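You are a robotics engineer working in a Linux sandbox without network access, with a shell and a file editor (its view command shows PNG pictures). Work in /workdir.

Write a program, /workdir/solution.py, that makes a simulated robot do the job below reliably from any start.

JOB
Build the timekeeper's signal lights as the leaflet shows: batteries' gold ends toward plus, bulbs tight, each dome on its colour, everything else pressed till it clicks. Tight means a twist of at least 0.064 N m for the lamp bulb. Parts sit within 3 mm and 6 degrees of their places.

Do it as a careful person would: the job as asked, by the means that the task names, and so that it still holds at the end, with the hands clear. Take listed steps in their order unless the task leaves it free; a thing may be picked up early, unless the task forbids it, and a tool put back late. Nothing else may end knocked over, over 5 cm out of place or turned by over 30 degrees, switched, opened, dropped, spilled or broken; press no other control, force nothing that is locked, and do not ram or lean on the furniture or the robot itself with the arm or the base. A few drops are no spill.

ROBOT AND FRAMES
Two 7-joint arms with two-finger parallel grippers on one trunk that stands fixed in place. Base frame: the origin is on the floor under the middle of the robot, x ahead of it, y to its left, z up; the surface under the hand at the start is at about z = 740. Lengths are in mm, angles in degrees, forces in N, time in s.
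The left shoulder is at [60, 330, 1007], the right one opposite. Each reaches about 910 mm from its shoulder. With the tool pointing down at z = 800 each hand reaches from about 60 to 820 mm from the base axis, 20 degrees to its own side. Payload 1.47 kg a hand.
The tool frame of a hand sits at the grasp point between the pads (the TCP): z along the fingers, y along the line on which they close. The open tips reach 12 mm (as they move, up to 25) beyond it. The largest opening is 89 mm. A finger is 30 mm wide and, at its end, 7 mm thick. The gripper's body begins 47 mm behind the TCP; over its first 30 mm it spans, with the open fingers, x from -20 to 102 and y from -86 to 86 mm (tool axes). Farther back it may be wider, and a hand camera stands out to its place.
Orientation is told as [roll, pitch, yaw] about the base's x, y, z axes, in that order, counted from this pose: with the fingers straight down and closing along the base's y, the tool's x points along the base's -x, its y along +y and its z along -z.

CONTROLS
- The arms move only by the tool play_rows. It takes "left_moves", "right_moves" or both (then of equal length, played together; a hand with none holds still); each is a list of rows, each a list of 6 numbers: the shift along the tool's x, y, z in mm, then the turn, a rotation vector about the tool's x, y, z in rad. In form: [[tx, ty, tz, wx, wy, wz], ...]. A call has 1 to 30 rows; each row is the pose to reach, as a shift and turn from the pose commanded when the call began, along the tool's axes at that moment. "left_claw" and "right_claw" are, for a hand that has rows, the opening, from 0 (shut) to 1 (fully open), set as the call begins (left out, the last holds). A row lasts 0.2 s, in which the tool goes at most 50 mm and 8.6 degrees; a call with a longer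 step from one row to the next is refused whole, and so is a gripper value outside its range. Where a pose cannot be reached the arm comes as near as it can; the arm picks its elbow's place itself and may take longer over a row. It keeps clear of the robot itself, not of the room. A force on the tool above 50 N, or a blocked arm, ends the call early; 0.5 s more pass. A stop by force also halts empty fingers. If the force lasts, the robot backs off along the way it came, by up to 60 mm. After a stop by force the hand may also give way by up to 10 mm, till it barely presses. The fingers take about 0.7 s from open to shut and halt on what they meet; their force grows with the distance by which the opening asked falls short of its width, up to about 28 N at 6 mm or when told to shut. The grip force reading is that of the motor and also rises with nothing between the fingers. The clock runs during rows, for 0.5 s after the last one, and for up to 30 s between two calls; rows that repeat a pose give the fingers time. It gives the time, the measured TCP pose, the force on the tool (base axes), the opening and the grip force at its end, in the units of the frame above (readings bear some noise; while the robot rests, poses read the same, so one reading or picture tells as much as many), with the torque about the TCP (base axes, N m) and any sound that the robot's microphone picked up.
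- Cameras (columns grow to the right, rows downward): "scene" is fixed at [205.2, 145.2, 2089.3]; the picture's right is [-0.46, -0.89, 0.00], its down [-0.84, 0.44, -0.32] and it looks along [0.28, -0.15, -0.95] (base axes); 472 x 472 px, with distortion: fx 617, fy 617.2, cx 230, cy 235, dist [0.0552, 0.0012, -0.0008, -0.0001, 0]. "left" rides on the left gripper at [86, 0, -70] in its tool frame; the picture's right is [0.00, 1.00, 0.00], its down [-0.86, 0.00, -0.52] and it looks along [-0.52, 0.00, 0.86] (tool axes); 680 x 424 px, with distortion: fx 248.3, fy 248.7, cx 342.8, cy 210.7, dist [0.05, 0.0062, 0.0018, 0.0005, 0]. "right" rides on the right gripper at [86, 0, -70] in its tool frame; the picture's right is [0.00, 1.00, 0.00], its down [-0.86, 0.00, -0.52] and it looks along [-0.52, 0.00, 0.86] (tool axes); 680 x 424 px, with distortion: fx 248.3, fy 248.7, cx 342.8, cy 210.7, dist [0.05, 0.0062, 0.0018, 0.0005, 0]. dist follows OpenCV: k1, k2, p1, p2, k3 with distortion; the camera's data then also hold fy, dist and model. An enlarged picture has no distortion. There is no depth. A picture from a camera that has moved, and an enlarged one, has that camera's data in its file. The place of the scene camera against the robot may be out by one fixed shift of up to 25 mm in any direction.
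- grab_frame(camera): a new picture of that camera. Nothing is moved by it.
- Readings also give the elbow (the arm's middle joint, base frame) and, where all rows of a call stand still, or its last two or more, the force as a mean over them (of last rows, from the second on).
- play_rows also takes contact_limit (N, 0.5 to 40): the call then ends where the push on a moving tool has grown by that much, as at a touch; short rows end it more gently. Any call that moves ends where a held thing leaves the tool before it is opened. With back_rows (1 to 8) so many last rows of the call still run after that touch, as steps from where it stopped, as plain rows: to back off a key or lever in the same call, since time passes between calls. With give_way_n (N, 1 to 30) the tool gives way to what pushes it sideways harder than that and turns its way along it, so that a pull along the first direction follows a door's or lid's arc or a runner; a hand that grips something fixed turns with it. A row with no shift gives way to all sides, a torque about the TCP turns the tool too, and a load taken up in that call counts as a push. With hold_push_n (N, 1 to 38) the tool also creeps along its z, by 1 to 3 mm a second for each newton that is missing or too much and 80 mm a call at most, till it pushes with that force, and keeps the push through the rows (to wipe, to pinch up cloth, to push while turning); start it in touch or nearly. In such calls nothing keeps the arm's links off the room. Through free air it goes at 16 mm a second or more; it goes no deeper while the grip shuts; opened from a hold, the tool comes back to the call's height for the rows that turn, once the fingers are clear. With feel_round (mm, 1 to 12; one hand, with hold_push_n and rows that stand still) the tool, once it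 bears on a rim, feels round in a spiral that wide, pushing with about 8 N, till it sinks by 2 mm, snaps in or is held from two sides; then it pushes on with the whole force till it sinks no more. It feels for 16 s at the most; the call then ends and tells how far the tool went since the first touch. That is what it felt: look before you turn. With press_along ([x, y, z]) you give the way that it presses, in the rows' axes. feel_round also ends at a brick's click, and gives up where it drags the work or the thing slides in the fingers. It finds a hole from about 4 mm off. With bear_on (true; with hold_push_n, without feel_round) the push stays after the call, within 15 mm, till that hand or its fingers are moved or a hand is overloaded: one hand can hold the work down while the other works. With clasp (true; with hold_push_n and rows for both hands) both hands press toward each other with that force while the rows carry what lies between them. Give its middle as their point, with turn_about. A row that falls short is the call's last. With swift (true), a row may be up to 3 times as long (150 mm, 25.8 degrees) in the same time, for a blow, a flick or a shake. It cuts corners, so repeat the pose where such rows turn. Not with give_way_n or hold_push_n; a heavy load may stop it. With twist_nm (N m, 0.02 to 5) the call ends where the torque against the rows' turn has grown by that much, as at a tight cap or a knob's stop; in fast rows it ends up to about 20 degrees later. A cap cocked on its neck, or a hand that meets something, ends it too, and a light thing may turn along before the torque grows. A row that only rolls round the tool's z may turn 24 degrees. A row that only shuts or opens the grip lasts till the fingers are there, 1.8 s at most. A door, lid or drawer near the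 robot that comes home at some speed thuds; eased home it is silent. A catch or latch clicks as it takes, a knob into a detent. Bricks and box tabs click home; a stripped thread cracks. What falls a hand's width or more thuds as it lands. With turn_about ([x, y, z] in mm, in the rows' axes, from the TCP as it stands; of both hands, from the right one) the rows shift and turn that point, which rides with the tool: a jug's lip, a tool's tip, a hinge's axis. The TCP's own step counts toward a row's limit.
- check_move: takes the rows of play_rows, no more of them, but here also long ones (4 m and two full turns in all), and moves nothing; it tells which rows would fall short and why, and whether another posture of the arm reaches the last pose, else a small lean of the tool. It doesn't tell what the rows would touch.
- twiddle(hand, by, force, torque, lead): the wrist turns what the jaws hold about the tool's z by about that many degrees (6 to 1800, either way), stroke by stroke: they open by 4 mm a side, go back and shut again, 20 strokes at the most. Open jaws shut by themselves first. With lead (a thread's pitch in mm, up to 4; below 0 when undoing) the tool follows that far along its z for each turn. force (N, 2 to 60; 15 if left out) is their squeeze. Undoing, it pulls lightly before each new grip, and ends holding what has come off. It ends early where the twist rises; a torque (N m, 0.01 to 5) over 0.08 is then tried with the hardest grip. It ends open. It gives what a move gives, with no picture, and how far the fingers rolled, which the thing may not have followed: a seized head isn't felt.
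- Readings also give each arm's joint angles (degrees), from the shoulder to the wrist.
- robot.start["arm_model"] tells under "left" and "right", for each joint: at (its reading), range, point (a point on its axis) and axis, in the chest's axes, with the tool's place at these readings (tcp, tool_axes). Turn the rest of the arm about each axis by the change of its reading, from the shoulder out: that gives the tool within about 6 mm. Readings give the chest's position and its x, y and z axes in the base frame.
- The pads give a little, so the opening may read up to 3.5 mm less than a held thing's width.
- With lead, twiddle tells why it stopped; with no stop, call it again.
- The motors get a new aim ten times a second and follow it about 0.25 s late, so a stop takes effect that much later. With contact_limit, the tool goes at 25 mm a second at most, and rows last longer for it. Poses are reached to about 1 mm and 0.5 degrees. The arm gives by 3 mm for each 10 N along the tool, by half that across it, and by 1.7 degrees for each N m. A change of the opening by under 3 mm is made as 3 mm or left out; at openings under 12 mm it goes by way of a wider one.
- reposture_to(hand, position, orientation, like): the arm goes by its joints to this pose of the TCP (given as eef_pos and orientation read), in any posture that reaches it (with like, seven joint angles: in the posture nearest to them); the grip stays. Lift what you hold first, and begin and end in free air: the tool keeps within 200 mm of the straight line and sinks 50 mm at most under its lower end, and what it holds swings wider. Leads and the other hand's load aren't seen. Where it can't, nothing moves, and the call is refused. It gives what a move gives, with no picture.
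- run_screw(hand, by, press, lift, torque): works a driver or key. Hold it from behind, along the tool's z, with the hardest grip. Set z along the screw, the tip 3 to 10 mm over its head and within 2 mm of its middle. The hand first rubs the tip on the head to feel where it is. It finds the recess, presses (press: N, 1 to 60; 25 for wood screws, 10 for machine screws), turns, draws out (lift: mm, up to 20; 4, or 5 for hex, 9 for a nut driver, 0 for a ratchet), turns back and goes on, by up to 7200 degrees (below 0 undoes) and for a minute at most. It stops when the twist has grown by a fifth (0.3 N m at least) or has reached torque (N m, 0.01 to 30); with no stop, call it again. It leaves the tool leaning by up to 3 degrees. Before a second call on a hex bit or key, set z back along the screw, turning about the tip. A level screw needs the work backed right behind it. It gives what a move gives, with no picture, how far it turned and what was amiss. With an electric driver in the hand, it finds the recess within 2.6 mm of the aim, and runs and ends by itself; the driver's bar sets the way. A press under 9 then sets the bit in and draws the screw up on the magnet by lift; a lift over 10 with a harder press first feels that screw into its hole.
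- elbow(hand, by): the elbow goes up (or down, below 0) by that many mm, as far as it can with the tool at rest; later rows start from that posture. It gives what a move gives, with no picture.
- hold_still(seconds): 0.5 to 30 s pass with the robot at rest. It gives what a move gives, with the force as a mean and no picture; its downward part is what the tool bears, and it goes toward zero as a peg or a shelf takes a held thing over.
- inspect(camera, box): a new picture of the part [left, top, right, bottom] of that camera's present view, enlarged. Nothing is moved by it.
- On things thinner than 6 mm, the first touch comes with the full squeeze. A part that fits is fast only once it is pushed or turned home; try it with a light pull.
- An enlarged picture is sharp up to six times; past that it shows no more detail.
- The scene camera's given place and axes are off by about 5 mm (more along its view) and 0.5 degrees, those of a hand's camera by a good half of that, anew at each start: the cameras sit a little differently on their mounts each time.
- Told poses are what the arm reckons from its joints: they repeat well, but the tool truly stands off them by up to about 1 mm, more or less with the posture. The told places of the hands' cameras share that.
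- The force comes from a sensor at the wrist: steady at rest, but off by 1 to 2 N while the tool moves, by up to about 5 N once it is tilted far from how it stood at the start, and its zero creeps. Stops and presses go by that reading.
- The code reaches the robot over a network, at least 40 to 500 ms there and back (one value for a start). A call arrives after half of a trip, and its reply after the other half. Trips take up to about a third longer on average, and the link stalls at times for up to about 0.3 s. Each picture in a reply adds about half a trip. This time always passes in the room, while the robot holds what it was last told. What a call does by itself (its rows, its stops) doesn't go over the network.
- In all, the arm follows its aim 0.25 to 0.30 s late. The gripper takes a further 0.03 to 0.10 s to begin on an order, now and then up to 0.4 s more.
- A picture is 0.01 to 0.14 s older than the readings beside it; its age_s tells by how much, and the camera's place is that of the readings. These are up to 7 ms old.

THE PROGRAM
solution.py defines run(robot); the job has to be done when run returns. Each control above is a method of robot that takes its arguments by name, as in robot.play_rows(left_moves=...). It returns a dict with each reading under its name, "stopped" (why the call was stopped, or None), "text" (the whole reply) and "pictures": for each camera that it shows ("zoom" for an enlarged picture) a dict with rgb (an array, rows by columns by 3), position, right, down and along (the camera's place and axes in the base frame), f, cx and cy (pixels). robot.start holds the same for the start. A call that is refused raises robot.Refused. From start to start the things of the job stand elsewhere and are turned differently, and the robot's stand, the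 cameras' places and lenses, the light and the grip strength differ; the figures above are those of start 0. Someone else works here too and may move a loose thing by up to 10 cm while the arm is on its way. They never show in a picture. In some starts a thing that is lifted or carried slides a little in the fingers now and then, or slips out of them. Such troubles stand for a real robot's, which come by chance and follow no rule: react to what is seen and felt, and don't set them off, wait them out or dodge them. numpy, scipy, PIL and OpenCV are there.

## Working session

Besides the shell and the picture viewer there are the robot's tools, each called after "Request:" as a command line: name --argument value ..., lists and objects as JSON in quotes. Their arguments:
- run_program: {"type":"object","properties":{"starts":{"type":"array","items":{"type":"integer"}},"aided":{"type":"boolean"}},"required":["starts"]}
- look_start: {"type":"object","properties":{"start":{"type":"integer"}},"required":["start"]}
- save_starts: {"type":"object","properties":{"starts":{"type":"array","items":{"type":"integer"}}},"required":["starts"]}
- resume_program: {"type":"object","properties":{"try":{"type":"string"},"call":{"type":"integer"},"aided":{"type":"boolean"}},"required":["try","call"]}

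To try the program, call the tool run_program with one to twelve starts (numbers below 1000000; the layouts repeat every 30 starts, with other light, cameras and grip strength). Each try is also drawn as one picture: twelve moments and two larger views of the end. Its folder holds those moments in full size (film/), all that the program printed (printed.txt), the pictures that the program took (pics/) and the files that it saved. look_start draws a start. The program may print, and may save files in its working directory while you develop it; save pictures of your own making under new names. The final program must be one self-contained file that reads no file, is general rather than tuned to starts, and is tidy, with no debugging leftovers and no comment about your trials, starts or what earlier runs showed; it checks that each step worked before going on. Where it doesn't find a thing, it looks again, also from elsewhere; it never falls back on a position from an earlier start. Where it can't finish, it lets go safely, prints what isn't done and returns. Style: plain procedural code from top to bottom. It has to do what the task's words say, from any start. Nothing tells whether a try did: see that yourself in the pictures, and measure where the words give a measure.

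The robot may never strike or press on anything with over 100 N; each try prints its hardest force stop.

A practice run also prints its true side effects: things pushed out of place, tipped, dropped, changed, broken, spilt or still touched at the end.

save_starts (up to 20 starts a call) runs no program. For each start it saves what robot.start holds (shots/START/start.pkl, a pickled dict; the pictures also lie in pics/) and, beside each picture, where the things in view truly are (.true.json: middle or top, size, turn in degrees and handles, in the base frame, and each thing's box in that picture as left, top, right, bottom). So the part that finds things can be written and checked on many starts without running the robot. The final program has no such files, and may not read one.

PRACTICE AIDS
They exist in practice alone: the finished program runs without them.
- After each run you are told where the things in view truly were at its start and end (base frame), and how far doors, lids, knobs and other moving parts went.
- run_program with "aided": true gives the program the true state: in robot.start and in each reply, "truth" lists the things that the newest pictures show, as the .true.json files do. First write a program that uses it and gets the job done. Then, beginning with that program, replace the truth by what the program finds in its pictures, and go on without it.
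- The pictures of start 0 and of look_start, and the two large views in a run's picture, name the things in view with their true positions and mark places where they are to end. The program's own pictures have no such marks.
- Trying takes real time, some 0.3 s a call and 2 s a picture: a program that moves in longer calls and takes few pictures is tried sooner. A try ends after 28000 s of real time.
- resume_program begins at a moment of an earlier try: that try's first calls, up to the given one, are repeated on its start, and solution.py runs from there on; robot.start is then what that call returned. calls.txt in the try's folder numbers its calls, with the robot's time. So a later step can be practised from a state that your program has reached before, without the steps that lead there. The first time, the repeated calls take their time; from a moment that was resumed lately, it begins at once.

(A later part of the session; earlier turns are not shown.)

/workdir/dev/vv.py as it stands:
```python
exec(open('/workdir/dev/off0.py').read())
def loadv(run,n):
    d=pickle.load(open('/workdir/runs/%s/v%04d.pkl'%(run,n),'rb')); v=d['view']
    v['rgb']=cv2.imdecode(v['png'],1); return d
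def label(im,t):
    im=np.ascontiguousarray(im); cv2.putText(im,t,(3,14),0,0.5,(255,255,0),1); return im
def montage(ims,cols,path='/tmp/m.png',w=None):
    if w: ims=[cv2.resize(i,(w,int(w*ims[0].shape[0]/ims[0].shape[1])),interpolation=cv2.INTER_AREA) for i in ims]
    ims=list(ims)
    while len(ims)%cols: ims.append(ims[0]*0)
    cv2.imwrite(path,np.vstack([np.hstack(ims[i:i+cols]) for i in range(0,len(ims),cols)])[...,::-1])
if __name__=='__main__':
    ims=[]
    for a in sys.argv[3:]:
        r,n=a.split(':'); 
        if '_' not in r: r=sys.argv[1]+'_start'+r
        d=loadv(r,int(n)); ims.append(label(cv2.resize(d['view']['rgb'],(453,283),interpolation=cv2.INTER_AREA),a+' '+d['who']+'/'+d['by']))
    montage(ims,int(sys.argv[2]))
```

Request:
run_program --starts '[3,5,6,10,12,13,25,26,27,28,29]' --aided true

```text
start 3: the program ran to its end; ended at 1801 s after 956 calls; force stops 0; side effects: none; picture: runs/023_start3/film.png
truly, at the start (base frame, mm): signal case middle [607.0, -18.0, 769.0], turned -84.0 degrees; lamp reflector middle [543.0, -277.0, 748.0], turned 153.0 degrees; lamp reflector middle [758.0, -350.0, 748.0], turned -101.0 degrees; lamp reflector middle [471.0, -256.0, 748.0], turned 44.0 degrees; thick battery middle [459.0, 31.0, 753.0], turned -65.0 degrees; thick battery middle [761.0, 160.0, 753.0], turned 13.0 degrees; battery cover middle [677.0, 397.0, 756.0], turned 168.0 degrees; lamp bulb middle [786.0, 14.0, 752.0], turned -18.0 degrees; lamp bulb middle [446.0, -169.0, 752.0], turned -96.0 degrees; lamp bulb middle [684.0, -267.0, 752.0], turned 55.0 degrees; green dome middle [781.0, -69.0, 773.0], turned -172.0 degrees; amber dome middle [773.0, -177.0, 767.0], turned -77.0 degrees; red dome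 middle [752.0, 320.0, 767.0], turned 4.0 degrees; button cap middle [548.0, 269.0, 750.0], turned -10.0 degrees; battery rest middle [598.0, 178.0, 745.0], turned -90.0 degrees; bulb holder middle [633.0, -207.0, 750.0], turned -90.0 degrees
truly, at the end (base frame, mm): signal case middle [607.0, -18.0, 769.0], turned -84.0 degrees; lamp reflector middle [649.0, -97.0, 786.0], turned 179.0 degrees; thick battery middle [555.0, 54.0, 793.0], turned -83.0 degrees; thick battery middle [561.0, 0.0, 793.0], turned -83.0 degrees; battery cover middle [558.0, 27.0, 795.0], turned 96.0 degrees; lamp bulb middle [641.0, -14.0, 809.0], turned -32.0 degrees; lamp bulb middle [632.0, 67.0, 809.0], turned -127.0 degrees; green dome middle [632.0, 67.0, 812.0], turned 47.0 degrees; amber dome middle [641.0, -14.0, 812.0], turned 102.0 degrees; red dome middle [649.0, -96.0, 812.0], turned 39.0 degrees; button cap middle [571.0, -97.0, 792.0], turned 22.0 degrees; blue club t-shirt middle [488.0, 684.0, 781.0], its own corners (two of the hem, then the upper outer ends) [[352.0, 728.0, 742.0], [488.0, 702.0, 741.0], [402.0, 607.0, 743.0], [418.0, 763.0, 741.0]], the middle of its top edge [628.0, 675.0, 749.0], 13% lying open
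[0/0] layout 3 /workdir/runs/023_start3
[0/49] INJECTED drop of battery from 58 at [459.2  30.8 753. ]
[0/49] Setback: the battery has slipped out
[0/75] Setback: the battery is not between the fingers
[1/123] INJECTED drop of battery from 58 at [760.9 159.9 752.5]
[1/123] Setback: the battery has slipped out
[2/188] INJECTED drop of cover from 58 at [678.1 396.8 756. ]
[2/188] Setback: the cover has slipped out
[3/248] INJECTED drop of cap from 58 at [548.6 269.5 748.9]
[3/248] Setback: the cap has slipped out
[4/316] INJECTED drop of reflector from 65 at [ 758.2 -349.9  748.3]
[4/316] Setback: the reflector has slipped out
[5/373] INJECTED drop of reflector from 58 at [ 471.  -256.4  748.4]
[5/373] Setback: the reflector has slipped out
[6/427] INJECTED drop of reflector from 65 at [ 759.5 -348.4  748.2]
[6/427] Setback: the reflector has slipped out
[7/481] INJECTED drop of bulb from 65 at [ 446.3 -169.8  752.2]
[7/481] Setback: the bulb has slipped out
[8/551] INJECTED drop of bulb from 90 at [ 432.8 -199.5  752.1]
[8/551] Setback: the bulb has slipped out
[9/621] INJECTED drop of bulb from 90 at [785.6  14.2 751.6]
[9/621] Setback: the bulb has slipped out
[10/721]   [721] after ['heard: thud', 'stopped in row 6 (right hand): the held thing left the tool; the commanded pose is now the measured one']
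[10/723] INJECTED drop of dome from 115 at [780.4 -68.9 773.3]
[10/723] Setback: the dome has slipped out
[11/806] INJECTED drop of dome from 65 at [ 772.5 -177.4  767. ]
[11/806] Setback: the dome has slipped out
[12/894]   [894] after ['heard: thud']
[12/895] INJECTED drop of dome from 115 at [752.8 319.3 766.8]
[12/895] Setback: the dome has slipped out
[12/951] end clock 1801 real 2316

start 5: the program ran to its end; ended at 720 s after 340 calls; force stops 0; side effects: none; picture: runs/023_start5/film.png
truly, at the start (base frame, mm): signal case middle [580.0, 44.0, 769.0], turned -88.0 degrees; lamp reflector middle [291.0, -133.0, 748.0], turned -138.0 degrees; lamp reflector middle [537.0, -254.0, 748.0], turned 9.0 degrees; lamp reflector middle [624.0, -316.0, 748.0], turned 172.0 degrees; thick battery middle [502.0, 348.0, 753.0], turned 87.0 degrees; thick battery middle [663.0, 230.0, 753.0], turned -34.0 degrees; battery cover middle [687.0, 381.0, 756.0], turned 81.0 degrees; lamp bulb middle [401.0, -336.0, 752.0], turned 155.0 degrees; lamp bulb middle [417.0, -105.0, 752.0], turned -111.0 degrees; lamp bulb middle [723.0, -70.0, 752.0], turned 156.0 degrees; green dome middle [383.0, 194.0, 767.0], turned 109.0 degrees; amber dome middle [726.0, -173.0, 767.0], turned -51.0 degrees; red dome middle [721.0, 4.0, 767.0], turned -161.0 degrees; button cap middle [742.0, 243.0, 750.0], turned 144.0 degrees; battery rest middle [548.0, 228.0, 745.0], turned -90.0 degrees; bulb holder middle [583.0, -157.0, 750.0], turned -90.0 degrees
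truly, at the end (base frame, mm): signal case middle [580.0, 44.0, 769.0], turned -88.0 degrees; lamp reflector middle [291.0, -133.0, 748.0], turned -138.0 degrees; lamp reflector middle [537.0, -254.0, 748.0], turned 9.0 degrees; lamp reflector middle [624.0, -316.0, 748.0], turned 172.0 degrees; thick battery middle [533.0, 120.0, 793.0], turned -89.0 degrees; thick battery middle [535.0, 65.0, 793.0], turned -88.0 degrees; battery cover middle [429.0, 569.0, 756.0], turned 86.0 degrees; lamp bulb middle [401.0, -336.0, 752.0], turned 155.0 degrees; lamp bulb middle [417.0, -105.0, 752.0], turned -111.0 degrees; lamp bulb middle [723.0, -70.0, 752.0], turned 156.0 degrees; green dome middle [383.0, 194.0, 767.0], turned 109.0 degrees; amber dome middle [726.0, -173.0, 767.0], turned -51.0 degrees; red dome middle [721.0, 4.0, 767.0], turned -161.0 degrees; button cap middle [742.0, 243.0, 750.0], turned 144.0 degrees; blue club t-shirt middle [438.0, 734.0, 780.0], its own corners (two of the hem, then the upper outer ends) [[302.0, 778.0, 742.0], [438.0, 752.0, 741.0], [351.0, 657.0, 741.0], [368.0, 813.0, 741.0]], the middle of its top edge [578.0, 725.0, 749.0], 13% lying open
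[0/0] layout 5 /workdir/runs/023_start5
[0/47] INJECTED drop of battery from 58 at [662.5 230.  753.1]
[0/47] Setback: the battery has slipped out
[0/69] Setback: the battery is not between the fingers
[1/109]   [109] after ['heard: thud']
[1/110] INJECTED drop of battery from 115 at [665.3 225.1 765.1]
[1/110] Setback: the battery has slipped out
[2/171]   [171] after ['heard: thud']
[2/172] INJECTED drop of cover from 115 at [686.2 382.  756. ]
[2/172] Setback: the cover has slipped out
[2/202]   [202] travel ['heard: thud', 'stopped (left hand): the held thing left the tool; the commanded pose is now the measured one']
[2/202] Setback: the arm stopped on its way: stopped (left hand): the held thing left the tool; the commanded pose is now the measured one
[2/218] Setback: no loose cover is to be seen
[2/237] Setback: no loose cover is to be seen
[2/252] Setback: no loose cover is to be seen
[2/269] Setback: no loose cover is to be seen
[2/286] Setback: no loose cover is to be seen
[2/302] Setback: no loose cover is to be seen
[2/321] Setback: no loose cover is to be seen
[2/337] Setback: no loose cover is to be seen
[2/337] Stopped: the cover could not be fitted
[2/337] Not done: cover, cap, reflector, reflector, reflector, bulb, bulb, bulb, dome, dome, dome
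[2/340] end clock 720 real 1052

start 6: the program ran to its end; ended at 1269 s after 615 calls; force stops 0; side effects: none; picture: runs/023_start6/film.png
truly, at the start (base frame, mm): signal case middle [596.0, 138.0, 769.0], turned -92.0 degrees; lamp reflector middle [708.0, -100.0, 748.0], turned 14.0 degrees; lamp reflector middle [439.0, 29.0, 748.0], turned 61.0 degrees; lamp reflector middle [569.0, -151.0, 748.0], turned -124.0 degrees; thick battery middle [428.0, 221.0, 753.0], turned -146.0 degrees; thick battery middle [672.0, 344.0, 753.0], turned -155.0 degrees; battery cover middle [691.0, 455.0, 756.0], turned 134.0 degrees; lamp bulb middle [419.0, -131.0, 752.0], turned -172.0 degrees; lamp bulb middle [534.0, -237.0, 752.0], turned 16.0 degrees; lamp bulb middle [734.0, 20.0, 752.0], turned -67.0 degrees; green dome middle [412.0, 124.0, 767.0], turned 29.0 degrees; amber dome middle [742.0, 116.0, 767.0], turned -104.0 degrees; red dome middle [735.0, 251.0, 767.0], turned 112.0 degrees; button cap middle [457.0, 440.0, 750.0], turned -44.0 degrees; battery rest middle [548.0, 328.0, 745.0], turned -90.0 degrees; bulb holder middle [583.0, -57.0, 750.0], turned -90.0 degrees
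truly, at the end (base frame, mm): signal case middle [596.0, 138.0, 769.0], turned -92.0 degrees; lamp reflector middle [630.0, 137.0, 786.0], turned -16.0 degrees; lamp reflector middle [633.0, 219.0, 786.0], turned 104.0 degrees; lamp reflector middle [555.0, -91.0, 761.0], turned -132.0 degrees; thick battery middle [554.0, 217.0, 793.0], turned -92.0 degrees; thick battery middle [553.0, 162.0, 793.0], turned -92.0 degrees; battery cover middle [553.0, 189.0, 795.0], turned -91.0 degrees; lamp bulb middle [419.0, -131.0, 752.0], turned -172.0 degrees; lamp bulb middle [534.0, -237.0, 752.0], turned 16.0 degrees; lamp bulb middle [734.0, 20.0, 752.0], turned -67.0 degrees; green dome middle [412.0, 124.0, 767.0], turned 29.0 degrees; amber dome middle [742.0, 116.0, 767.0], turned -104.0 degrees; red dome middle [735.0, 251.0, 767.0], turned 112.0 degrees; button cap middle [550.0, 64.0, 792.0], turned 44.0 degrees; blue club t-shirt middle [438.0, 834.0, 781.0], its own corners (two of the hem, then the upper outer ends) [[302.0, 878.0, 742.0], [438.0, 853.0, 741.0], [352.0, 757.0, 743.0], [368.0, 913.0, 741.0]], the middle of its top edge [578.0, 825.0, 749.0], 13% lying open
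[0/0] layout 6 /workdir/runs/023_start6
[0/44]   [44] after ['heard: thud']
[0/45] INJECTED drop of battery from 90 at [672.9 342.4 753.5]
[0/45] Setback: the battery has slipped out
[1/98] INJECTED drop of battery from 65 at [673.4 341.5 753.2]
[1/98] Setback: the battery has slipped out
[2/149] INJECTED drop of cover from 65 at [691.8 453.3 756.1]
[2/149] Setback: the cover has slipped out
[3/209]   [209] after ['heard: thud']
[3/210] INJECTED drop of cap from 115 at [458.  439.8 749.4]
[3/210] Setback: the cap has slipped out
[4/293]   [293] after ['heard: thud']
[4/294] INJECTED drop of reflector from 115 at [ 569.1 -152.3  748.5]
[4/294] Setback: the reflector has slipped out
[5/350] INJECTED drop of reflector from 65 at [ 708.2 -101.3  748.2]
[5/350] Setback: the reflector has slipped out
[5/371] Setback: no hand can reach the reflector from above
[5/378] Setback: the reflector is not where it was
[5/401] Setback: no hand can reach the reflector from above
[5/406] Setback: the reflector is not where it was
[6/480] Setback: no hand can reach the reflector from above
[6/485] Setback: no hand can reach the reflector from above
[6/490] Setback: no hand can reach the reflector from above
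[6/495] Setback: the reflector is not where it was
[6/516] Setback: the reflector is not where it was
[6/537] Setback: the reflector is not where it was
[6/559] Setback: the reflector is not where it was
[6/579] Setback: no hand can reach the reflector from above
[6/584] Setback: the reflector is not where it was
[6/611] Setback: the fingers met something beside the reflector
[6/611] Stopped: the reflector could not be fitted
[6/611] Not done: reflector, bulb, bulb, bulb, dome, dome, dome
[6/615] end clock 1268 real 1676

start 10: the program ran to its end; ended at 2028 s after 956 calls; force stops 0; side effects: none; picture: runs/023_start10/film.png
truly, at the start (base frame, mm): signal case middle [590.0, 42.0, 769.0], turned -91.0 degrees; lamp reflector middle [788.0, -304.0, 748.0], turned 94.0 degrees; lamp reflector middle [552.0, -323.0, 748.0], turned -147.0 degrees; lamp reflector middle [727.0, -173.0, 748.0], turned 110.0 degrees; thick battery middle [409.0, 249.0, 753.0], turned -39.0 degrees; thick battery middle [412.0, 22.0, 753.0], turned 55.0 degrees; battery cover middle [628.0, 326.0, 756.0], turned -9.0 degrees; lamp bulb middle [421.0, -86.0, 752.0], turned 20.0 degrees; lamp bulb middle [439.0, -165.0, 752.0], turned 74.0 degrees; lamp bulb middle [603.0, -237.0, 752.0], turned 47.0 degrees; green dome middle [740.0, 11.0, 767.0], turned 13.0 degrees; amber dome middle [743.0, 154.0, 767.0], turned -94.0 degrees; red dome middle [370.0, 145.0, 767.0], turned 16.0 degrees; button cap middle [513.0, 338.0, 750.0], turned 145.0 degrees; battery rest middle [548.0, 228.0, 745.0], turned -90.0 degrees; bulb holder middle [583.0, -157.0, 750.0], turned -90.0 degrees
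truly, at the end (base frame, mm): signal case middle [590.0, 42.0, 769.0], turned -91.0 degrees; lamp reflector middle [623.0, -40.0, 786.0], turned 153.0 degrees; lamp reflector middle [624.0, 41.0, 786.0], turned -117.0 degrees; lamp reflector middle [625.0, 124.0, 786.0], turned 140.0 degrees; thick battery middle [546.0, 66.0, 793.0], turned -91.0 degrees; thick battery middle [547.0, 120.0, 793.0], turned -91.0 degrees; battery cover middle [546.0, 93.0, 795.0], turned -91.0 degrees; lamp bulb middle [624.0, 42.0, 809.0], turned 175.0 degrees; lamp bulb middle [623.0, -40.0, 809.0], turned 2.0 degrees; lamp bulb middle [625.0, 124.0, 809.0], turned 78.0 degrees; green dome middle [625.0, 124.0, 812.0], turned 94.0 degrees; amber dome middle [624.0, 42.0, 812.0], turned 169.0 degrees; red dome middle [623.0, -40.0, 812.0], turned -108.0 degrees; button cap middle [545.0, -32.0, 792.0], turned 9.0 degrees; blue club t-shirt middle [438.0, 734.0, 781.0], its own corners (two of the hem, then the upper outer ends) [[302.0, 778.0, 742.0], [438.0, 752.0, 741.0], [352.0, 657.0, 743.0], [368.0, 813.0, 741.0]], the middle of its top edge [578.0, 725.0, 749.0], 13% lying open
[0/0] layout 10 /workdir/runs/023_start10
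[0/49] INJECTED drop of battery from 65 at [411.5  21.6 753.1]
[0/49] Setback: the battery has slipped out
[1/110] INJECTED drop of battery from 58 at [409.2 248.6 753.3]
[1/110] Setback: the battery has slipped out
[2/172]   [172] after ['heard: thud']
[2/173] INJECTED drop of cover from 115 at [628.  325.6 755.9]
[2/173] Setback: the cover has slipped out
[3/233] INJECTED drop of cap from 90 at [513.6 337.7 749.3]
[3/233] Setback: the cap has slipped out
[3/258] Setback: the fingers did not close on the cap
[4/312] INJECTED drop of reflector from 65 at [ 787.6 -303.9  747.8]
[4/312] Setback: the reflector has slipped out
[5/366]   [366] after ['heard: thud']
[5/367] INJECTED drop of reflector from 115 at [ 552.8 -323.2  747.8]
[5/367] Setback: the reflector has slipped out
[6/426] INJECTED drop of reflector from 58 at [ 816.3 -360.2  748.1]
[6/426] Setback: the reflector has slipped out
[7/478]   [478] after ['heard: thud']
[7/479] INJECTED drop of bulb from 115 at [ 603.  -236.6  751.9]
[7/479] Setback: the bulb has slipped out
[8/556]   [556] after ['heard: thud']
[8/557] INJECTED drop of bulb from 115 at [ 438.8 -164.4  751.8]
[8/557] Setback: the bulb has slipped out
[9/606] Setback: no loose bulb is to be seen
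[9/623] Setback: no loose bulb is to be seen
[9/656]   [656] after ['heard: thud']
[9/657] INJECTED drop of bulb from 115 at [ 416.8 -244.3  751.6]
[9/657] Setback: the bulb has slipped out
[10/729]   [729] after ['heard: thud']
[10/730] INJECTED drop of dome from 115 at [740.3  10.7 767.1]
[10/730] Setback: the dome has slipped out
[11/832] INJECTED drop of dome from 58 at [728.  157.7 766.8]
[11/832] Setback: the dome has slipped out
[12/897] INJECTED drop of dome from 65 at [370.9 145.8 767. ]
[12/897] Setback: the dome has slipped out
[12/953] end clock 2028 real 2448

start 12: the program crashed; ended at 389 s after 188 calls; force stops 0; side effects: none; picture: runs/023_start12/film.png
truly, at the start (base frame, mm): signal case middle [573.0, -17.0, 769.0], turned -90.0 degrees; lamp reflector middle [741.0, -211.0, 748.0], turned 153.0 degrees; lamp reflector middle [527.0, -279.0, 748.0], turned 49.0 degrees; lamp reflector middle [606.0, -287.0, 748.0], turned 115.0 degrees; thick battery middle [401.0, 249.0, 753.0], turned 119.0 degrees; thick battery middle [479.0, 245.0, 753.0], turned 176.0 degrees; battery cover middle [679.0, 268.0, 756.0], turned 5.0 degrees; lamp bulb middle [502.0, -346.0, 752.0], turned 19.0 degrees; lamp bulb middle [392.0, 7.0, 752.0], turned 22.0 degrees; lamp bulb middle [738.0, -352.0, 752.0], turned 12.0 degrees; green dome middle [727.0, -98.0, 767.0], turned 23.0 degrees; amber dome middle [416.0, -228.0, 767.0], turned 30.0 degrees; red dome middle [708.0, 41.0, 767.0], turned 27.0 degrees; button cap middle [413.0, -78.0, 750.0], turned -54.0 degrees; bulb holder middle [583.0, -207.0, 750.0], turned -90.0 degrees; battery rest middle [548.0, 178.0, 745.0], turned -90.0 degrees
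truly, at the end (base frame, mm): signal case middle [573.0, -17.0, 769.0], turned -90.0 degrees; lamp reflector middle [741.0, -211.0, 748.0], turned 153.0 degrees; lamp reflector middle [527.0, -279.0, 748.0], turned 49.0 degrees; lamp reflector middle [606.0, -287.0, 748.0], turned 115.0 degrees; thick battery middle [529.0, 6.0, 793.0], turned -90.0 degrees; thick battery middle [529.0, 60.0, 793.0], turned -90.0 degrees; battery cover middle [671.0, 218.0, 760.0], turned -3.0 degrees; lamp bulb middle [502.0, -346.0, 752.0], turned 19.0 degrees; lamp bulb middle [392.0, 7.0, 752.0], turned 22.0 degrees; lamp bulb middle [738.0, -352.0, 752.0], turned 12.0 degrees; green dome middle [727.0, -98.0, 767.0], turned 23.0 degrees; amber dome middle [416.0, -228.0, 767.0], turned 30.0 degrees; red dome middle [708.0, 41.0, 767.0], turned 27.0 degrees; button cap middle [413.0, -78.0, 750.0], turned -54.0 degrees; battery rest middle [548.0, 178.0, 745.0], turned -90.0 degrees; leaflet middle [892.0, -48.0, 873.0], turned -92.0 degrees
INJECTED drop of battery from 115 at [479.9 244.7 753.1]
[0/47] Setback: the battery has slipped out
[1/110]   [110] after ['heard: thud']
[1/111] INJECTED drop of battery from 115 at [401.5 249.  752.9]
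[1/111] Setback: the battery has slipped out
[2/170]   [170] after ['heard: thud']
[2/171] INJECTED drop of cover from 90 at [679.5 268.2 755.8]
[2/171] Setback: the cover has slipped out
Traceback (most recent call last):
  File "solution.py", line 1807, in run
    inject(1.0, s); return _full(robot)
                           ~~~~~^^^^^^^
  File "solution.py", line 1752, in run
    else: _run(robot)
          ~~~~^^^^^^^
  File "solution.py", line 1658, in run
    carry_out(*left_to_do[0])
    ~~~~~~~~~^^^^^^^^^^^^^^^^
  File "solution.py", line 1716, in wrapped
    r = f(*a, **k)
  File "solution.py", line 1638, in carry_out
    part = part or bring(kind, colour, spot)
                   ~~~~~^^^^^^^^^^^^^^^^^^^^
  File "solution.py", line 1490, in bring
    plan = plan_transfer(part, seat_pose(kind, spot), relays)
  File "solution.py", line 1716, in wrapped
    r = f(*a, **k)
  File "solution.py", line 1100, in plan_transfer
    takes, gives = grip_options(part, part["pose"], 0.3), grip_options(part, seat, 0.5, HOVER[part["kind"]] + 30)
                   ~~~~~~~~~~~~^^^^^^^^^^^^^^^^^^^^^^^^^
  File "solution.py", line 1040, in grip_options
    spare = room_for_hand(p[rows], R[rows], grip_openings(part), obstacles(part))
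  File "solution.py", line 1010, in room_for_hand
    spare = np.minimum(spare, clearance(p, R, np.vstack(pieces[:2]), blocks) - 2)
                              ~~~~~~~~~^^^^^^^^^^^^^^^^^^^^^^^^^^^^^^^^^^^^^
  File "solution.py", line 279, in clearance
    return distance_to(p[:, None] + points @ R.transpose(0, 2, 1), blocks).min(1)
           ~~~~~~~~~~~^^^^^^^^^^^^^^^^^^^^^^^^^^^^^^^^^^^^^^^^^^^^^^^^^^^^
  File "solution.py", line 243, in distance_to
    low, high = flat.min(0) - 40, flat.max(0) + 40
                ~~~~~~~~^^^
ValueError: zero-size array to reduction operation minimum which has no identity

start 13: the program ran to its end; ended at 1263 s after 632 calls; force stops 0; side effects: none; picture: runs/023_start13/film.png
truly, at the start (base frame, mm): signal case middle [623.0, -67.0, 769.0], turned -90.0 degrees; lamp reflector middle [478.0, -277.0, 748.0], turned 162.0 degrees; lamp reflector middle [393.0, -321.0, 748.0], turned -139.0 degrees; lamp reflector middle [763.0, -39.0, 748.0], turned -166.0 degrees; thick battery middle [431.0, 130.0, 753.0], turned -57.0 degrees; thick battery middle [740.0, 233.0, 753.0], turned -141.0 degrees; battery cover middle [463.0, 218.0, 756.0], turned 13.0 degrees; lamp bulb middle [764.0, -220.0, 752.0], turned -129.0 degrees; lamp bulb middle [444.0, -90.0, 752.0], turned 171.0 degrees; lamp bulb middle [666.0, -472.0, 752.0], turned 117.0 degrees; green dome middle [620.0, -353.0, 767.0], turned -26.0 degrees; amber dome middle [801.0, -371.0, 767.0], turned 25.0 degrees; red dome middle [721.0, 155.0, 767.0], turned -89.0 degrees; button cap middle [491.0, 48.0, 750.0], turned 179.0 degrees; bulb holder middle [633.0, -257.0, 750.0], turned -90.0 degrees; battery rest middle [598.0, 128.0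, 745.0], turned -90.0 degrees
truly, at the end (base frame, mm): signal case middle [623.0, -67.0, 769.0], turned -90.0 degrees; lamp reflector middle [658.0, 14.0, 786.0], turned -26.0 degrees; lamp reflector middle [657.0, -68.0, 786.0], turned 36.0 degrees; lamp reflector middle [659.0, 260.0, 761.0], turned -45.0 degrees; thick battery middle [579.0, -45.0, 793.0], turned -90.0 degrees; thick battery middle [579.0, 10.0, 793.0], turned -91.0 degrees; battery cover middle [579.0, -17.0, 795.0], turned -90.0 degrees; lamp bulb middle [764.0, -220.0, 752.0], turned -129.0 degrees; lamp bulb middle [444.0, -90.0, 752.0], turned 171.0 degrees; lamp bulb middle [666.0, -472.0, 752.0], turned 117.0 degrees; green dome middle [620.0, -353.0, 767.0], turned -26.0 degrees; amber dome middle [801.0, -371.0, 767.0], turned 25.0 degrees; red dome middle [832.0, 158.0, 767.0], turned 179.0 degrees; button cap middle [579.0, -142.0, 792.0], turned 148.0 degrees; blue club t-shirt middle [488.0, 634.0, 781.0], its own corners (two of the hem, then the upper outer ends) [[352.0, 678.0, 742.0], [488.0, 652.0, 741.0], [402.0, 557.0, 743.0], [418.0, 713.0, 741.0]], the middle of its top edge [628.0, 625.0, 749.0], 13% lying open
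[0/0] layout 13 /workdir/runs/023_start13
[0/44] Setback: the battery has slipped out
[0/76]   [76] after ['heard: thud']
[0/77] INJECTED drop of battery from 115 at [430.6 129.  753.6]
[0/77] Setback: the battery has slipped out
[0/105] Setback: the arm stopped on its way: stopped (left hand): the held thing left the tool; the commanded pose is now the measured one
[1/159]   [159] after ['heard: thud']
[1/160] INJECTED drop of battery from 115 at [427.9 134.7 765.4]
[1/160] Setback: the battery has slipped out
[2/223] INJECTED drop of cover from 58 at [463.4 216.8 756.4]
[2/223] Setback: the cover has slipped out
[3/286] INJECTED drop of cap from 58 at [491.1  47.3 749.4]
[3/286] Setback: the cap has slipped out
[4/347]   [347] after ['heard: thud']
[4/348] INJECTED drop of reflector from 115 at [ 477.4 -276.9  748.5]
[4/348] Setback: the reflector has slipped out
[5/402] INJECTED drop of reflector from 58 at [ 393.1 -321.6  748. ]
[5/402] Setback: the reflector has slipped out
[6/454]   [454] after ['heard: thud']
[6/455] INJECTED drop of reflector from 115 at [763.2 -40.3 748. ]
[6/455] Setback: the reflector has slipped out
[6/479] Setback: the reflector lies the other way round
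[6/519] Setback: the reflector is not between the fingers
[6/526] Setback: the reflector is not where it was
[6/547] Setback: the reflector is not where it was
[6/572] Setback: the reflector is not between the fingers
[6/577] Setback: the reflector is not where it was
[6/596] Setback: the reflector is not where it was
[6/622] Setback: the reflector is not between the fingers
[6/629] Setback: the reflector is not where it was
[6/629] Stopped: the reflector could not be fitted
[6/629] Not done: reflector, bulb, bulb, bulb, dome, dome, dome
[6/632] end clock 1263 real 1661

start 25: the program ran to its end; ended at 1026 s after 499 calls; force stops 0; side effects: none; picture: runs/023_start25/film.png
truly, at the start (base frame, mm): signal case middle [576.0, 30.0, 769.0], turned -90.0 degrees; lamp reflector middle [336.0, -151.0, 748.0], turned 118.0 degrees; lamp reflector middle [604.0, -236.0, 748.0], turned -5.0 degrees; lamp reflector middle [727.0, -255.0, 748.0], turned -121.0 degrees; thick battery middle [743.0, 349.0, 753.0], turned 41.0 degrees; thick battery middle [405.0, 18.0, 753.0], turned 122.0 degrees; battery cover middle [609.0, 346.0, 756.0], turned 99.0 degrees; lamp bulb middle [451.0, -168.0, 752.0], turned -1.0 degrees; lamp bulb middle [410.0, -94.0, 752.0], turned 94.0 degrees; lamp bulb middle [611.0, -334.0, 752.0], turned -58.0 degrees; green dome middle [745.0, 232.0, 767.0], turned 6.0 degrees; amber dome middle [718.0, -153.0, 767.0], turned -96.0 degrees; red dome middle [715.0, 46.0, 767.0], turned -20.0 degrees; button cap middle [476.0, 298.0, 750.0], turned 97.0 degrees; bulb holder middle [583.0, -157.0, 750.0], turned -90.0 degrees; battery rest middle [548.0, 228.0, 745.0], turned -90.0 degrees
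truly, at the end (base frame, mm): signal case middle [576.0, 30.0, 769.0], turned -90.0 degrees; lamp reflector middle [610.0, -52.0, 786.0], turned 44.0 degrees; lamp reflector middle [610.0, 112.0, 786.0], turned -126.0 degrees; lamp reflector middle [609.0, 31.0, 786.0], turned -3.0 degrees; thick battery middle [531.0, 53.0, 793.0], turned -90.0 degrees; thick battery middle [531.0, 107.0, 793.0], turned -90.0 degrees; battery cover middle [531.0, 80.0, 795.0], turned -90.0 degrees; lamp bulb middle [610.0, -52.0, 809.0], turned -128.0 degrees; lamp bulb middle [609.0, 112.0, 809.0], turned 174.0 degrees; lamp bulb middle [610.0, 30.0, 809.0], turned -144.0 degrees; green dome middle [609.0, 112.0, 812.0], turned 30.0 degrees; amber dome middle [610.0, 30.0, 812.0], turned -38.0 degrees; red dome middle [610.0, -52.0, 812.0], turned -38.0 degrees; button cap middle [532.0, -45.0, 792.0], turned -40.0 degrees; blue club t-shirt middle [438.0, 734.0, 781.0], its own corners (two of the hem, then the upper outer ends) [[302.0, 778.0, 742.0], [438.0, 752.0, 741.0], [352.0, 657.0, 743.0], [368.0, 813.0, 741.0]], the middle of its top edge [578.0, 725.0, 749.0], 13% lying open
[0/0] layout 25 /workdir/runs/023_start25
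[12/496] end clock 1026 real 1365

start 26: the program ran to its end; ended at 1034 s after 530 calls; force stops 0; side effects: none; picture: runs/023_start26/film.png
truly, at the start (base frame, mm): signal case middle [573.0, -67.0, 769.0], turned -90.0 degrees; lamp reflector middle [547.0, -342.0, 748.0], turned -35.0 degrees; lamp reflector middle [399.0, -78.0, 748.0], turned -118.0 degrees; lamp reflector middle [403.0, -368.0, 748.0], turned -116.0 degrees; thick battery middle [507.0, 302.0, 753.0], turned 59.0 degrees; thick battery middle [419.0, 168.0, 753.0], turned 58.0 degrees; battery cover middle [657.0, 252.0, 756.0], turned 69.0 degrees; lamp bulb middle [731.0, -387.0, 752.0], turned 164.0 degrees; lamp bulb middle [722.0, -145.0, 752.0], turned -24.0 degrees; lamp bulb middle [632.0, -354.0, 752.0], turned 179.0 degrees; green dome middle [704.0, -75.0, 773.0], turned 175.0 degrees; amber dome middle [734.0, -249.0, 767.0], turned 46.0 degrees; red dome middle [729.0, 48.0, 767.0], turned 36.0 degrees; button cap middle [422.0, 0.0, 750.0], turned -125.0 degrees; battery rest middle [548.0, 128.0, 745.0], turned -90.0 degrees; bulb holder middle [583.0, -257.0, 750.0], turned -90.0 degrees
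truly, at the end (base frame, mm): signal case middle [573.0, -67.0, 769.0], turned -90.0 degrees; lamp reflector middle [607.0, -68.0, 786.0], turned -80.0 degrees; lamp reflector middle [607.0, 14.0, 786.0], turned 47.0 degrees; thick battery middle [529.0, 10.0, 793.0], turned -89.0 degrees; thick battery middle [529.0, -45.0, 793.0], turned -90.0 degrees; battery cover middle [529.0, -17.0, 795.0], turned -90.0 degrees; lamp bulb middle [607.0, -67.0, 809.0], turned -151.0 degrees; lamp bulb middle [607.0, -149.0, 809.0], turned 83.0 degrees; lamp bulb middle [607.0, 15.0, 809.0], turned -142.0 degrees; green dome middle [607.0, 15.0, 812.0], turned -88.0 degrees; amber dome middle [607.0, -67.0, 812.0], turned -165.0 degrees; red dome middle [607.0, -149.0, 812.0], turned -142.0 degrees; button cap middle [529.0, -142.0, 792.0], turned -170.0 degrees; blue club t-shirt middle [438.0, 634.0, 781.0], its own corners (two of the hem, then the upper outer ends) [[302.0, 678.0, 742.0], [438.0, 652.0, 741.0], [352.0, 557.0, 743.0], [368.0, 713.0, 741.0]], the middle of its top edge [578.0, 625.0, 749.0], 13% lying open
[0/0] layout 26 /workdir/runs/023_start26
[12/526] end clock 1034 real 1426

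start 27: the program ran to its end; ended at 1131 s after 477 calls; force stops 0; side effects: none; picture: runs/023_start27/film.png
truly, at the start (base frame, mm): signal case middle [573.0, 33.0, 769.0], turned -90.0 degrees; lamp reflector middle [507.0, -258.0, 748.0], turned 144.0 degrees; lamp reflector middle [788.0, -247.0, 748.0], turned 58.0 degrees; lamp reflector middle [636.0, -269.0, 748.0], turned 129.0 degrees; thick battery middle [554.0, 332.0, 753.0], turned -102.0 degrees; thick battery middle [703.0, 117.0, 753.0], turned -139.0 degrees; battery cover middle [754.0, 337.0, 756.0], turned -133.0 degrees; lamp bulb middle [618.0, -348.0, 752.0], turned 152.0 degrees; lamp bulb middle [417.0, -229.0, 752.0], turned 26.0 degrees; lamp bulb middle [719.0, -9.0, 752.0], turned 132.0 degrees; green dome middle [411.0, 43.0, 767.0], turned -64.0 degrees; amber dome middle [424.0, -128.0, 767.0], turned -115.0 degrees; red dome middle [726.0, -152.0, 767.0], turned -81.0 degrees; button cap middle [357.0, 185.0, 750.0], turned -67.0 degrees; bulb holder middle [583.0, -157.0, 750.0], turned -90.0 degrees; battery rest middle [548.0, 228.0, 745.0], turned -90.0 degrees
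truly, at the end (base frame, mm): signal case middle [572.0, 33.0, 769.0], turned -90.0 degrees; lamp reflector middle [606.0, 32.0, 786.0], turned 79.0 degrees; lamp reflector middle [606.0, -49.0, 786.0], turned 75.0 degrees; lamp reflector middle [606.0, 115.0, 786.0], turned -72.0 degrees; thick battery middle [528.0, 55.0, 793.0], turned -90.0 degrees; thick battery middle [528.0, 110.0, 793.0], turned -90.0 degrees; battery cover middle [528.0, 83.0, 795.0], turned 90.0 degrees; lamp bulb middle [606.0, 115.0, 809.0], turned -126.0 degrees; lamp bulb middle [606.0, 33.0, 809.0], turned -109.0 degrees; green dome middle [606.0, 115.0, 812.0], turned -60.0 degrees; amber dome middle [606.0, 33.0, 812.0], turned -101.0 degrees; red dome middle [606.0, -49.0, 812.0], turned -137.0 degrees; button cap middle [528.0, -42.0, 792.0], turned -59.0 degrees; blue club t-shirt middle [438.0, 734.0, 781.0], its own corners (two of the hem, then the upper outer ends) [[302.0, 778.0, 742.0], [438.0, 752.0, 741.0], [352.0, 657.0, 743.0], [368.0, 813.0, 741.0]], the middle of its top edge [578.0, 725.0, 749.0], 13% lying open
[0/0] layout 27 /workdir/runs/023_start27
[12/477] end clock 1131 real 1504

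start 28: the program ran to its end; ended at 1169 s after 531 calls; force stops 0; side effects: none; picture: runs/023_start28/film.png
truly, at the start (base frame, mm): signal case middle [523.0, 64.0, 769.0], turned -8.0 degrees; lamp reflector middle [417.0, -158.0, 748.0], turned 12.0 degrees; lamp reflector middle [524.0, -81.0, 748.0], turned -60.0 degrees; lamp reflector middle [668.0, -321.0, 748.0], turned -20.0 degrees; thick battery middle [505.0, 228.0, 756.0], turned -169.0 degrees; thick battery middle [395.0, 344.0, 753.0], turned -38.0 degrees; battery cover middle [516.0, 430.0, 756.0], turned -18.0 degrees; lamp bulb middle [727.0, -74.0, 752.0], turned 151.0 degrees; lamp bulb middle [539.0, -373.0, 752.0], turned 94.0 degrees; lamp bulb middle [629.0, -240.0, 752.0], turned -177.0 degrees; green dome middle [721.0, 21.0, 767.0], turned -31.0 degrees; amber dome middle [757.0, -213.0, 767.0], turned -37.0 degrees; red dome middle [729.0, 145.0, 767.0], turned 60.0 degrees; button cap middle [728.0, 313.0, 750.0], turned -82.0 degrees; bulb holder middle [583.0, -157.0, 750.0], turned -90.0 degrees; battery rest middle [579.0, 216.0, 745.0], turned -90.0 degrees
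truly, at the end (base frame, mm): signal case middle [523.0, 64.0, 769.0], turned -8.0 degrees; lamp reflector middle [448.0, 109.0, 786.0], turned -53.0 degrees; lamp reflector middle [610.0, 86.0, 786.0], turned -81.0 degrees; lamp reflector middle [528.0, 98.0, 786.0], turned -42.0 degrees; thick battery middle [495.0, 23.0, 793.0], turned -8.0 degrees; thick battery middle [440.0, 31.0, 793.0], turned -8.0 degrees; battery cover middle [468.0, 27.0, 795.0], turned -9.0 degrees; lamp bulb middle [609.0, 86.0, 809.0], turned -48.0 degrees; lamp bulb middle [447.0, 109.0, 809.0], turned -123.0 degrees; lamp bulb middle [528.0, 97.0, 809.0], turned -45.0 degrees; green dome middle [447.0, 109.0, 812.0], turned 74.0 degrees; amber dome middle [528.0, 97.0, 812.0], turned -44.0 degrees; red dome middle [609.0, 86.0, 812.0], turned 48.0 degrees; button cap middle [591.0, 10.0, 792.0], turned -78.0 degrees; blue club t-shirt middle [438.0, 734.0, 781.0], its own corners (two of the hem, then the upper outer ends) [[302.0, 778.0, 742.0], [438.0, 752.0, 741.0], [352.0, 657.0, 743.0], [368.0, 813.0, 741.0]], the middle of its top edge [578.0, 725.0, 749.0], 13% lying open
[0/0] layout 28 /workdir/runs/023_start28
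[0/44] Setback: the battery has slipped out
[12/531] end clock 1169 real 1576

start 29: the program ran to its end; ended at 1469 s after 628 calls; force stops 0; side effects: none; picture: runs/023_start29/film.png
truly, at the start (base frame, mm): signal case middle [580.0, 49.0, 769.0], turned 1.0 degrees; lamp reflector middle [806.0, -25.0, 748.0], turned -167.0 degrees; lamp reflector middle [578.0, -233.0, 748.0], turned 164.0 degrees; lamp reflector middle [667.0, -180.0, 748.0], turned -173.0 degrees; thick battery middle [607.0, 346.0, 753.0], turned -10.0 degrees; thick battery middle [488.0, 265.0, 753.0], turned -36.0 degrees; battery cover middle [578.0, 181.0, 756.0], turned -9.0 degrees; lamp bulb middle [732.0, -257.0, 752.0], turned -161.0 degrees; lamp bulb middle [476.0, -200.0, 752.0], turned 107.0 degrees; lamp bulb middle [482.0, -103.0, 752.0], turned 7.0 degrees; green dome middle [765.0, 290.0, 767.0], turned 159.0 degrees; amber dome middle [829.0, -193.0, 767.0], turned -166.0 degrees; red dome middle [774.0, 144.0, 767.0], turned -108.0 degrees; button cap middle [693.0, 402.0, 750.0], turned 29.0 degrees; battery rest middle [598.0, 278.0, 745.0], turned -90.0 degrees; column foot middle [558.0, -842.0, 745.0], turned 180.0 degrees
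truly, at the end (base frame, mm): signal case middle [580.0, 49.0, 769.0], turned 1.0 degrees; lamp reflector middle [661.0, 84.0, 786.0], turned -122.0 degrees; lamp reflector middle [580.0, 84.0, 786.0], turned 100.0 degrees; thick battery middle [558.0, 5.0, 793.0], turned 1.0 degrees; thick battery middle [503.0, 4.0, 793.0], turned 1.0 degrees; battery cover middle [531.0, 4.0, 795.0], turned 0.0 degrees; green dome middle [498.0, 82.0, 812.0], turned -99.0 degrees; amber dome middle [580.0, 83.0, 812.0], turned -37.0 degrees; red dome middle [662.0, 84.0, 812.0], turned 90.0 degrees; button cap middle [656.0, 6.0, 792.0], turned -160.0 degrees; blue club t-shirt middle [488.0, 784.0, 781.0], its own corners (two of the hem, then the upper outer ends) [[352.0, 828.0, 742.0], [488.0, 802.0, 741.0], [402.0, 707.0, 743.0], [418.0, 863.0, 741.0]], the middle of its top edge [628.0, 775.0, 749.0], 13% lying open
[0/0] layout 29 /workdir/runs/023_start29
[3/137] Setback: the fingers did not close on the cap
[3/155] Setback: the arm stopped on its way: stopped (left hand): the held thing left the tool; the commanded pose is now the measured one
[12/628] end clock 1469 real 1795
```

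```bash
cd /workdir; grep -n -E "^  #(19[0-9]|20[0-9]) |PLAN cover|CHART" runs/023_start5/log.txt | cut -c1-210 | tail -32; ls runs/023_start5 | grep -E "v0(2[0-9]|3)" | tr '\n' ' '
```

```text
12:  CHART [('dom', [723.0, 6.0], np.float64(0.96)), ('bul', [421.0, -103.0], np.float64(0.87)), ('ref', [538.0, -256.0], np.float64(1.0)), ('ref', [624.0, -318.0], np.float64(0.99)), ('cov', [689.0, 379.0], np
23:  CHART [('dom', [720.0, 5.0], np.float64(0.98)), ('bul', [418.0, -103.0], np.float64(0.89)), ('ref', [538.0, -254.0], np.float64(1.0)), ('ref', [625.0, -315.0], np.float64(1.0)), ('bul', [724.0, -69.0], np.
57:  CHART [('dom', [720.0, 6.0], np.float64(0.97)), ('ref', [538.0, -253.0], np.float64(0.99)), ('ref', [627.0, -315.0], np.float64(0.99)), ('bul', [418.0, -103.0], np.float64(0.89)), ('cov', [685.0, 383.0], n
152:  CHART [('dom', [721.0, 6.0], np.float64(0.97)), ('ref', [626.0, -316.0], np.float64(1.0)), ('ref', [538.0, -253.0], np.float64(0.99)), ('bul', [418.0, -103.0], np.float64(0.88)), ('bul', [723.0, -68.0], n
214:  PLAN cover [686.2 381.6 756.4] cost 8 left to_seat True lean 0/0 [534.4  92.8 795. ]
242:  CHART [('dom', [720.0, 6.0], np.float64(0.98)), ('ref', [627.0, -315.0], np.float64(1.0)), ('ref', [537.0, -253.0], np.float64(0.98)), ('bul', [418.0, -103.0], np.float64(0.88)), ('cap', [742.0, 245.0], n
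243:  #190 386s go_to_view/travel repo l [605.3 349.  862. ] F[-0.1 -0.1 -0.5] op 0.0   J9,28,-6,95,-14,67,130
246:  PLAN cover [576.3 399.5 756.5] cost 139 left to_seat False lean 30/60 [430.  480.  801.3]
247:  #192 393s take/set_opening play l [605.3 348.9 862.1] F[ 0.  -0.1 -0.3] op 61.2   J9,28,-6,95,-14,67,130
248:  #193 399s take/travel repo l [576.3 410.2 859.5] F[-0.1 -0.1 -0.3] op 61.2   J-28,25,9,103,26,65,-124
249:  #194 400s take/travel repo l [576.6 410.6 825.4] F[0.2 0.  0. ] op 61.2   J-27,28,9,104,27,61,-126
252:  #196 402s bring/take play l [576.1 409.6 815.4] F[ 0.1 -0.1 -0.2] op 55.1   J-27,29,9,105,27,59,-127
253:  #197 405s bring/take play l [576.2 410.  775.3] F[-0.2 -0.3  0.1] op 55.1 {'contact_limit': 6}  J-27,34,9,105,27,55,-129
254:  #198 407s bring/take play l [576.1 410.1 775.5] F[-0.2 -0.3  0.2] op 40.9   J-27,34,9,105,27,55,-129
255:  #199 409s bring/take play l [576.6 410.  824.8] F[ 0.   0.  -0.5] op 40.9   J-28,28,9,105,26,60,-126
256:  #200 410s lay_down/travel repo l [576.9 410.1 950. ] F[-0.3 -0.3 -1. ] op 40.9   J-29,19,10,97,25,76,-119
257:  #201 412s lay_down/travel repo l [446.7 428.5 905.8] F[ 0.4 -0.1 -0.4] op 40.9   J-14,6,10,119,-19,76,-81
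258:  #202 414s lay_down/travel repo l [430.8 460.7 950.3] F[ 0.3  0.  -0.6] op 0.0  ['heard: thud', 'stopped (left hand): the held thing left the tool; the commanded pose is now the measured one'] J8,-5,1,140,
261:  #203 415s <module>/recover play l [430.6 461.  960.3] F[ 0.3 -0.1 -0.6] op 0.0   J8,-7,1,140,-60,76,-47
262:  #204 418s park/travel repo l [ 229.7  620.1 1030.5] F[ 0.   0.  -0.3] op 0.0   J-60,-27,0,132,0,75,0
263:  #205 420s survey/travel repo r [ 301.1 -120.1 1069.2] F[ 0.2 -0.2 -0.1] op 88.7   J41,-41,5,139,-8,71,47
264:  #207 423s survey/travel repo r [ 470.9 -119.8 1068.9] F[0.1 0.1 0. ] op 88.7   J28,-14,2,119,-8,61,33
265:  #209 425s survey/travel repo r [ 641.4 -119.7 1069.4] F[-0.1  0.1  0.2] op 88.7   J23,15,-1,85,-6,64,23
272:  CHART [('bul', [418.0, -104.0], np.float64(0.89)), ('ref', [538.0, -253.0], np.float64(1.0)), ('ref', [625.0, -315.0], np.float64(0.96)), ('dom', [383.0, 195.0], np.float64(0.84)), ('ref', [291.0, -132.0]
288:  CHART [('bul', [417.0, -104.0], np.float64(0.9)), ('ref', [540.0, -254.0], np.float64(0.99)), ('dom', [383.0, 195.0], np.float64(0.84)), ('ref', [625.0, -315.0], np.float64(0.99)), ('ref', [291.0, -133.0]
300:  CHART [('ref', [625.0, -315.0], np.float64(0.98)), ('ref', [539.0, -255.0], np.float64(1.0)), ('cap', [741.0, 245.0], np.float64(0.93)), ('dom', [728.0, -171.0], np.float64(0.94)), ('bul', [725.0, -68.0],
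314:  CHART [('ref', [625.0, -315.0], np.float64(0.97)), ('ref', [539.0, -254.0], np.float64(0.99)), ('cap', [741.0, 245.0], np.float64(0.92)), ('dom', [728.0, -170.0], np.float64(0.93)), ('bul', [725.0, -68.0]
328:  CHART [('dom', [720.0, 6.0], np.float64(0.97)), ('bul', [418.0, -103.0], np.float64(0.88)), ('ref', [626.0, -316.0], np.float64(1.0)), ('ref', [539.0, -253.0], np.float64(0.99)), ('bul', [723.0, -69.0], n
341:  CHART [('dom', [721.0, 6.0], np.float64(0.98)), ('ref', [627.0, -315.0], np.float64(1.0)), ('ref', [539.0, -253.0], np.float64(0.99)), ('bul', [418.0, -103.0], np.float64(0.88)), ('cap', [742.0, 245.0], n
357:  CHART [('bul', [418.0, -104.0], np.float64(0.9)), ('ref', [538.0, -252.0], np.float64(0.98)), ('dom', [383.0, 195.0], np.float64(0.83)), ('ref', [626.0, -315.0], np.float64(0.98)), ('ref', [291.0, -133.0]
370:  CHART [('bul', [418.0, -104.0], np.float64(0.9)), ('ref', [538.0, -253.0], np.float64(0.99)), ('ref', [625.0, -315.0], np.float64(0.99)), ('dom', [383.0, 195.0], np.float64(0.86)), ('ref', [291.0, -132.0]
v0206.pkl v0208.pkl v0210.pkl v0214.pkl v0216.pkl v0218.pkl v0223.pkl v0225.pkl v0227.pkl v0232.pkl v0235.pkl v0237.pkl v0241.pkl v0243.pkl v0245.pkl v0248.pkl v0250.pkl v0252.pkl v0256.pkl v0258.pkl v0260.pkl v0264.pkl v0266.pkl v0269.pkl v0273.pkl v0276.pkl v0278.pkl v0282.pkl v0284.pkl v0286.pkl v0291.pkl v0293.pkl v0295.pkl v0298.pkl v0300.pkl v0302.pkl v0307.pkl v0310.pkl v0312.pkl v0316.pkl v0318.pkl v0321.pkl v0325.pkl v0327.pkl v0329.pkl v0332.pkl v0335.pkl v0337.pkl 
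```

```bash
cd /workdir; python3 dev/vv.py 023 3 5:214 5:216 5:264 5:266 5:282 5:284
```

```text
(no output)
```

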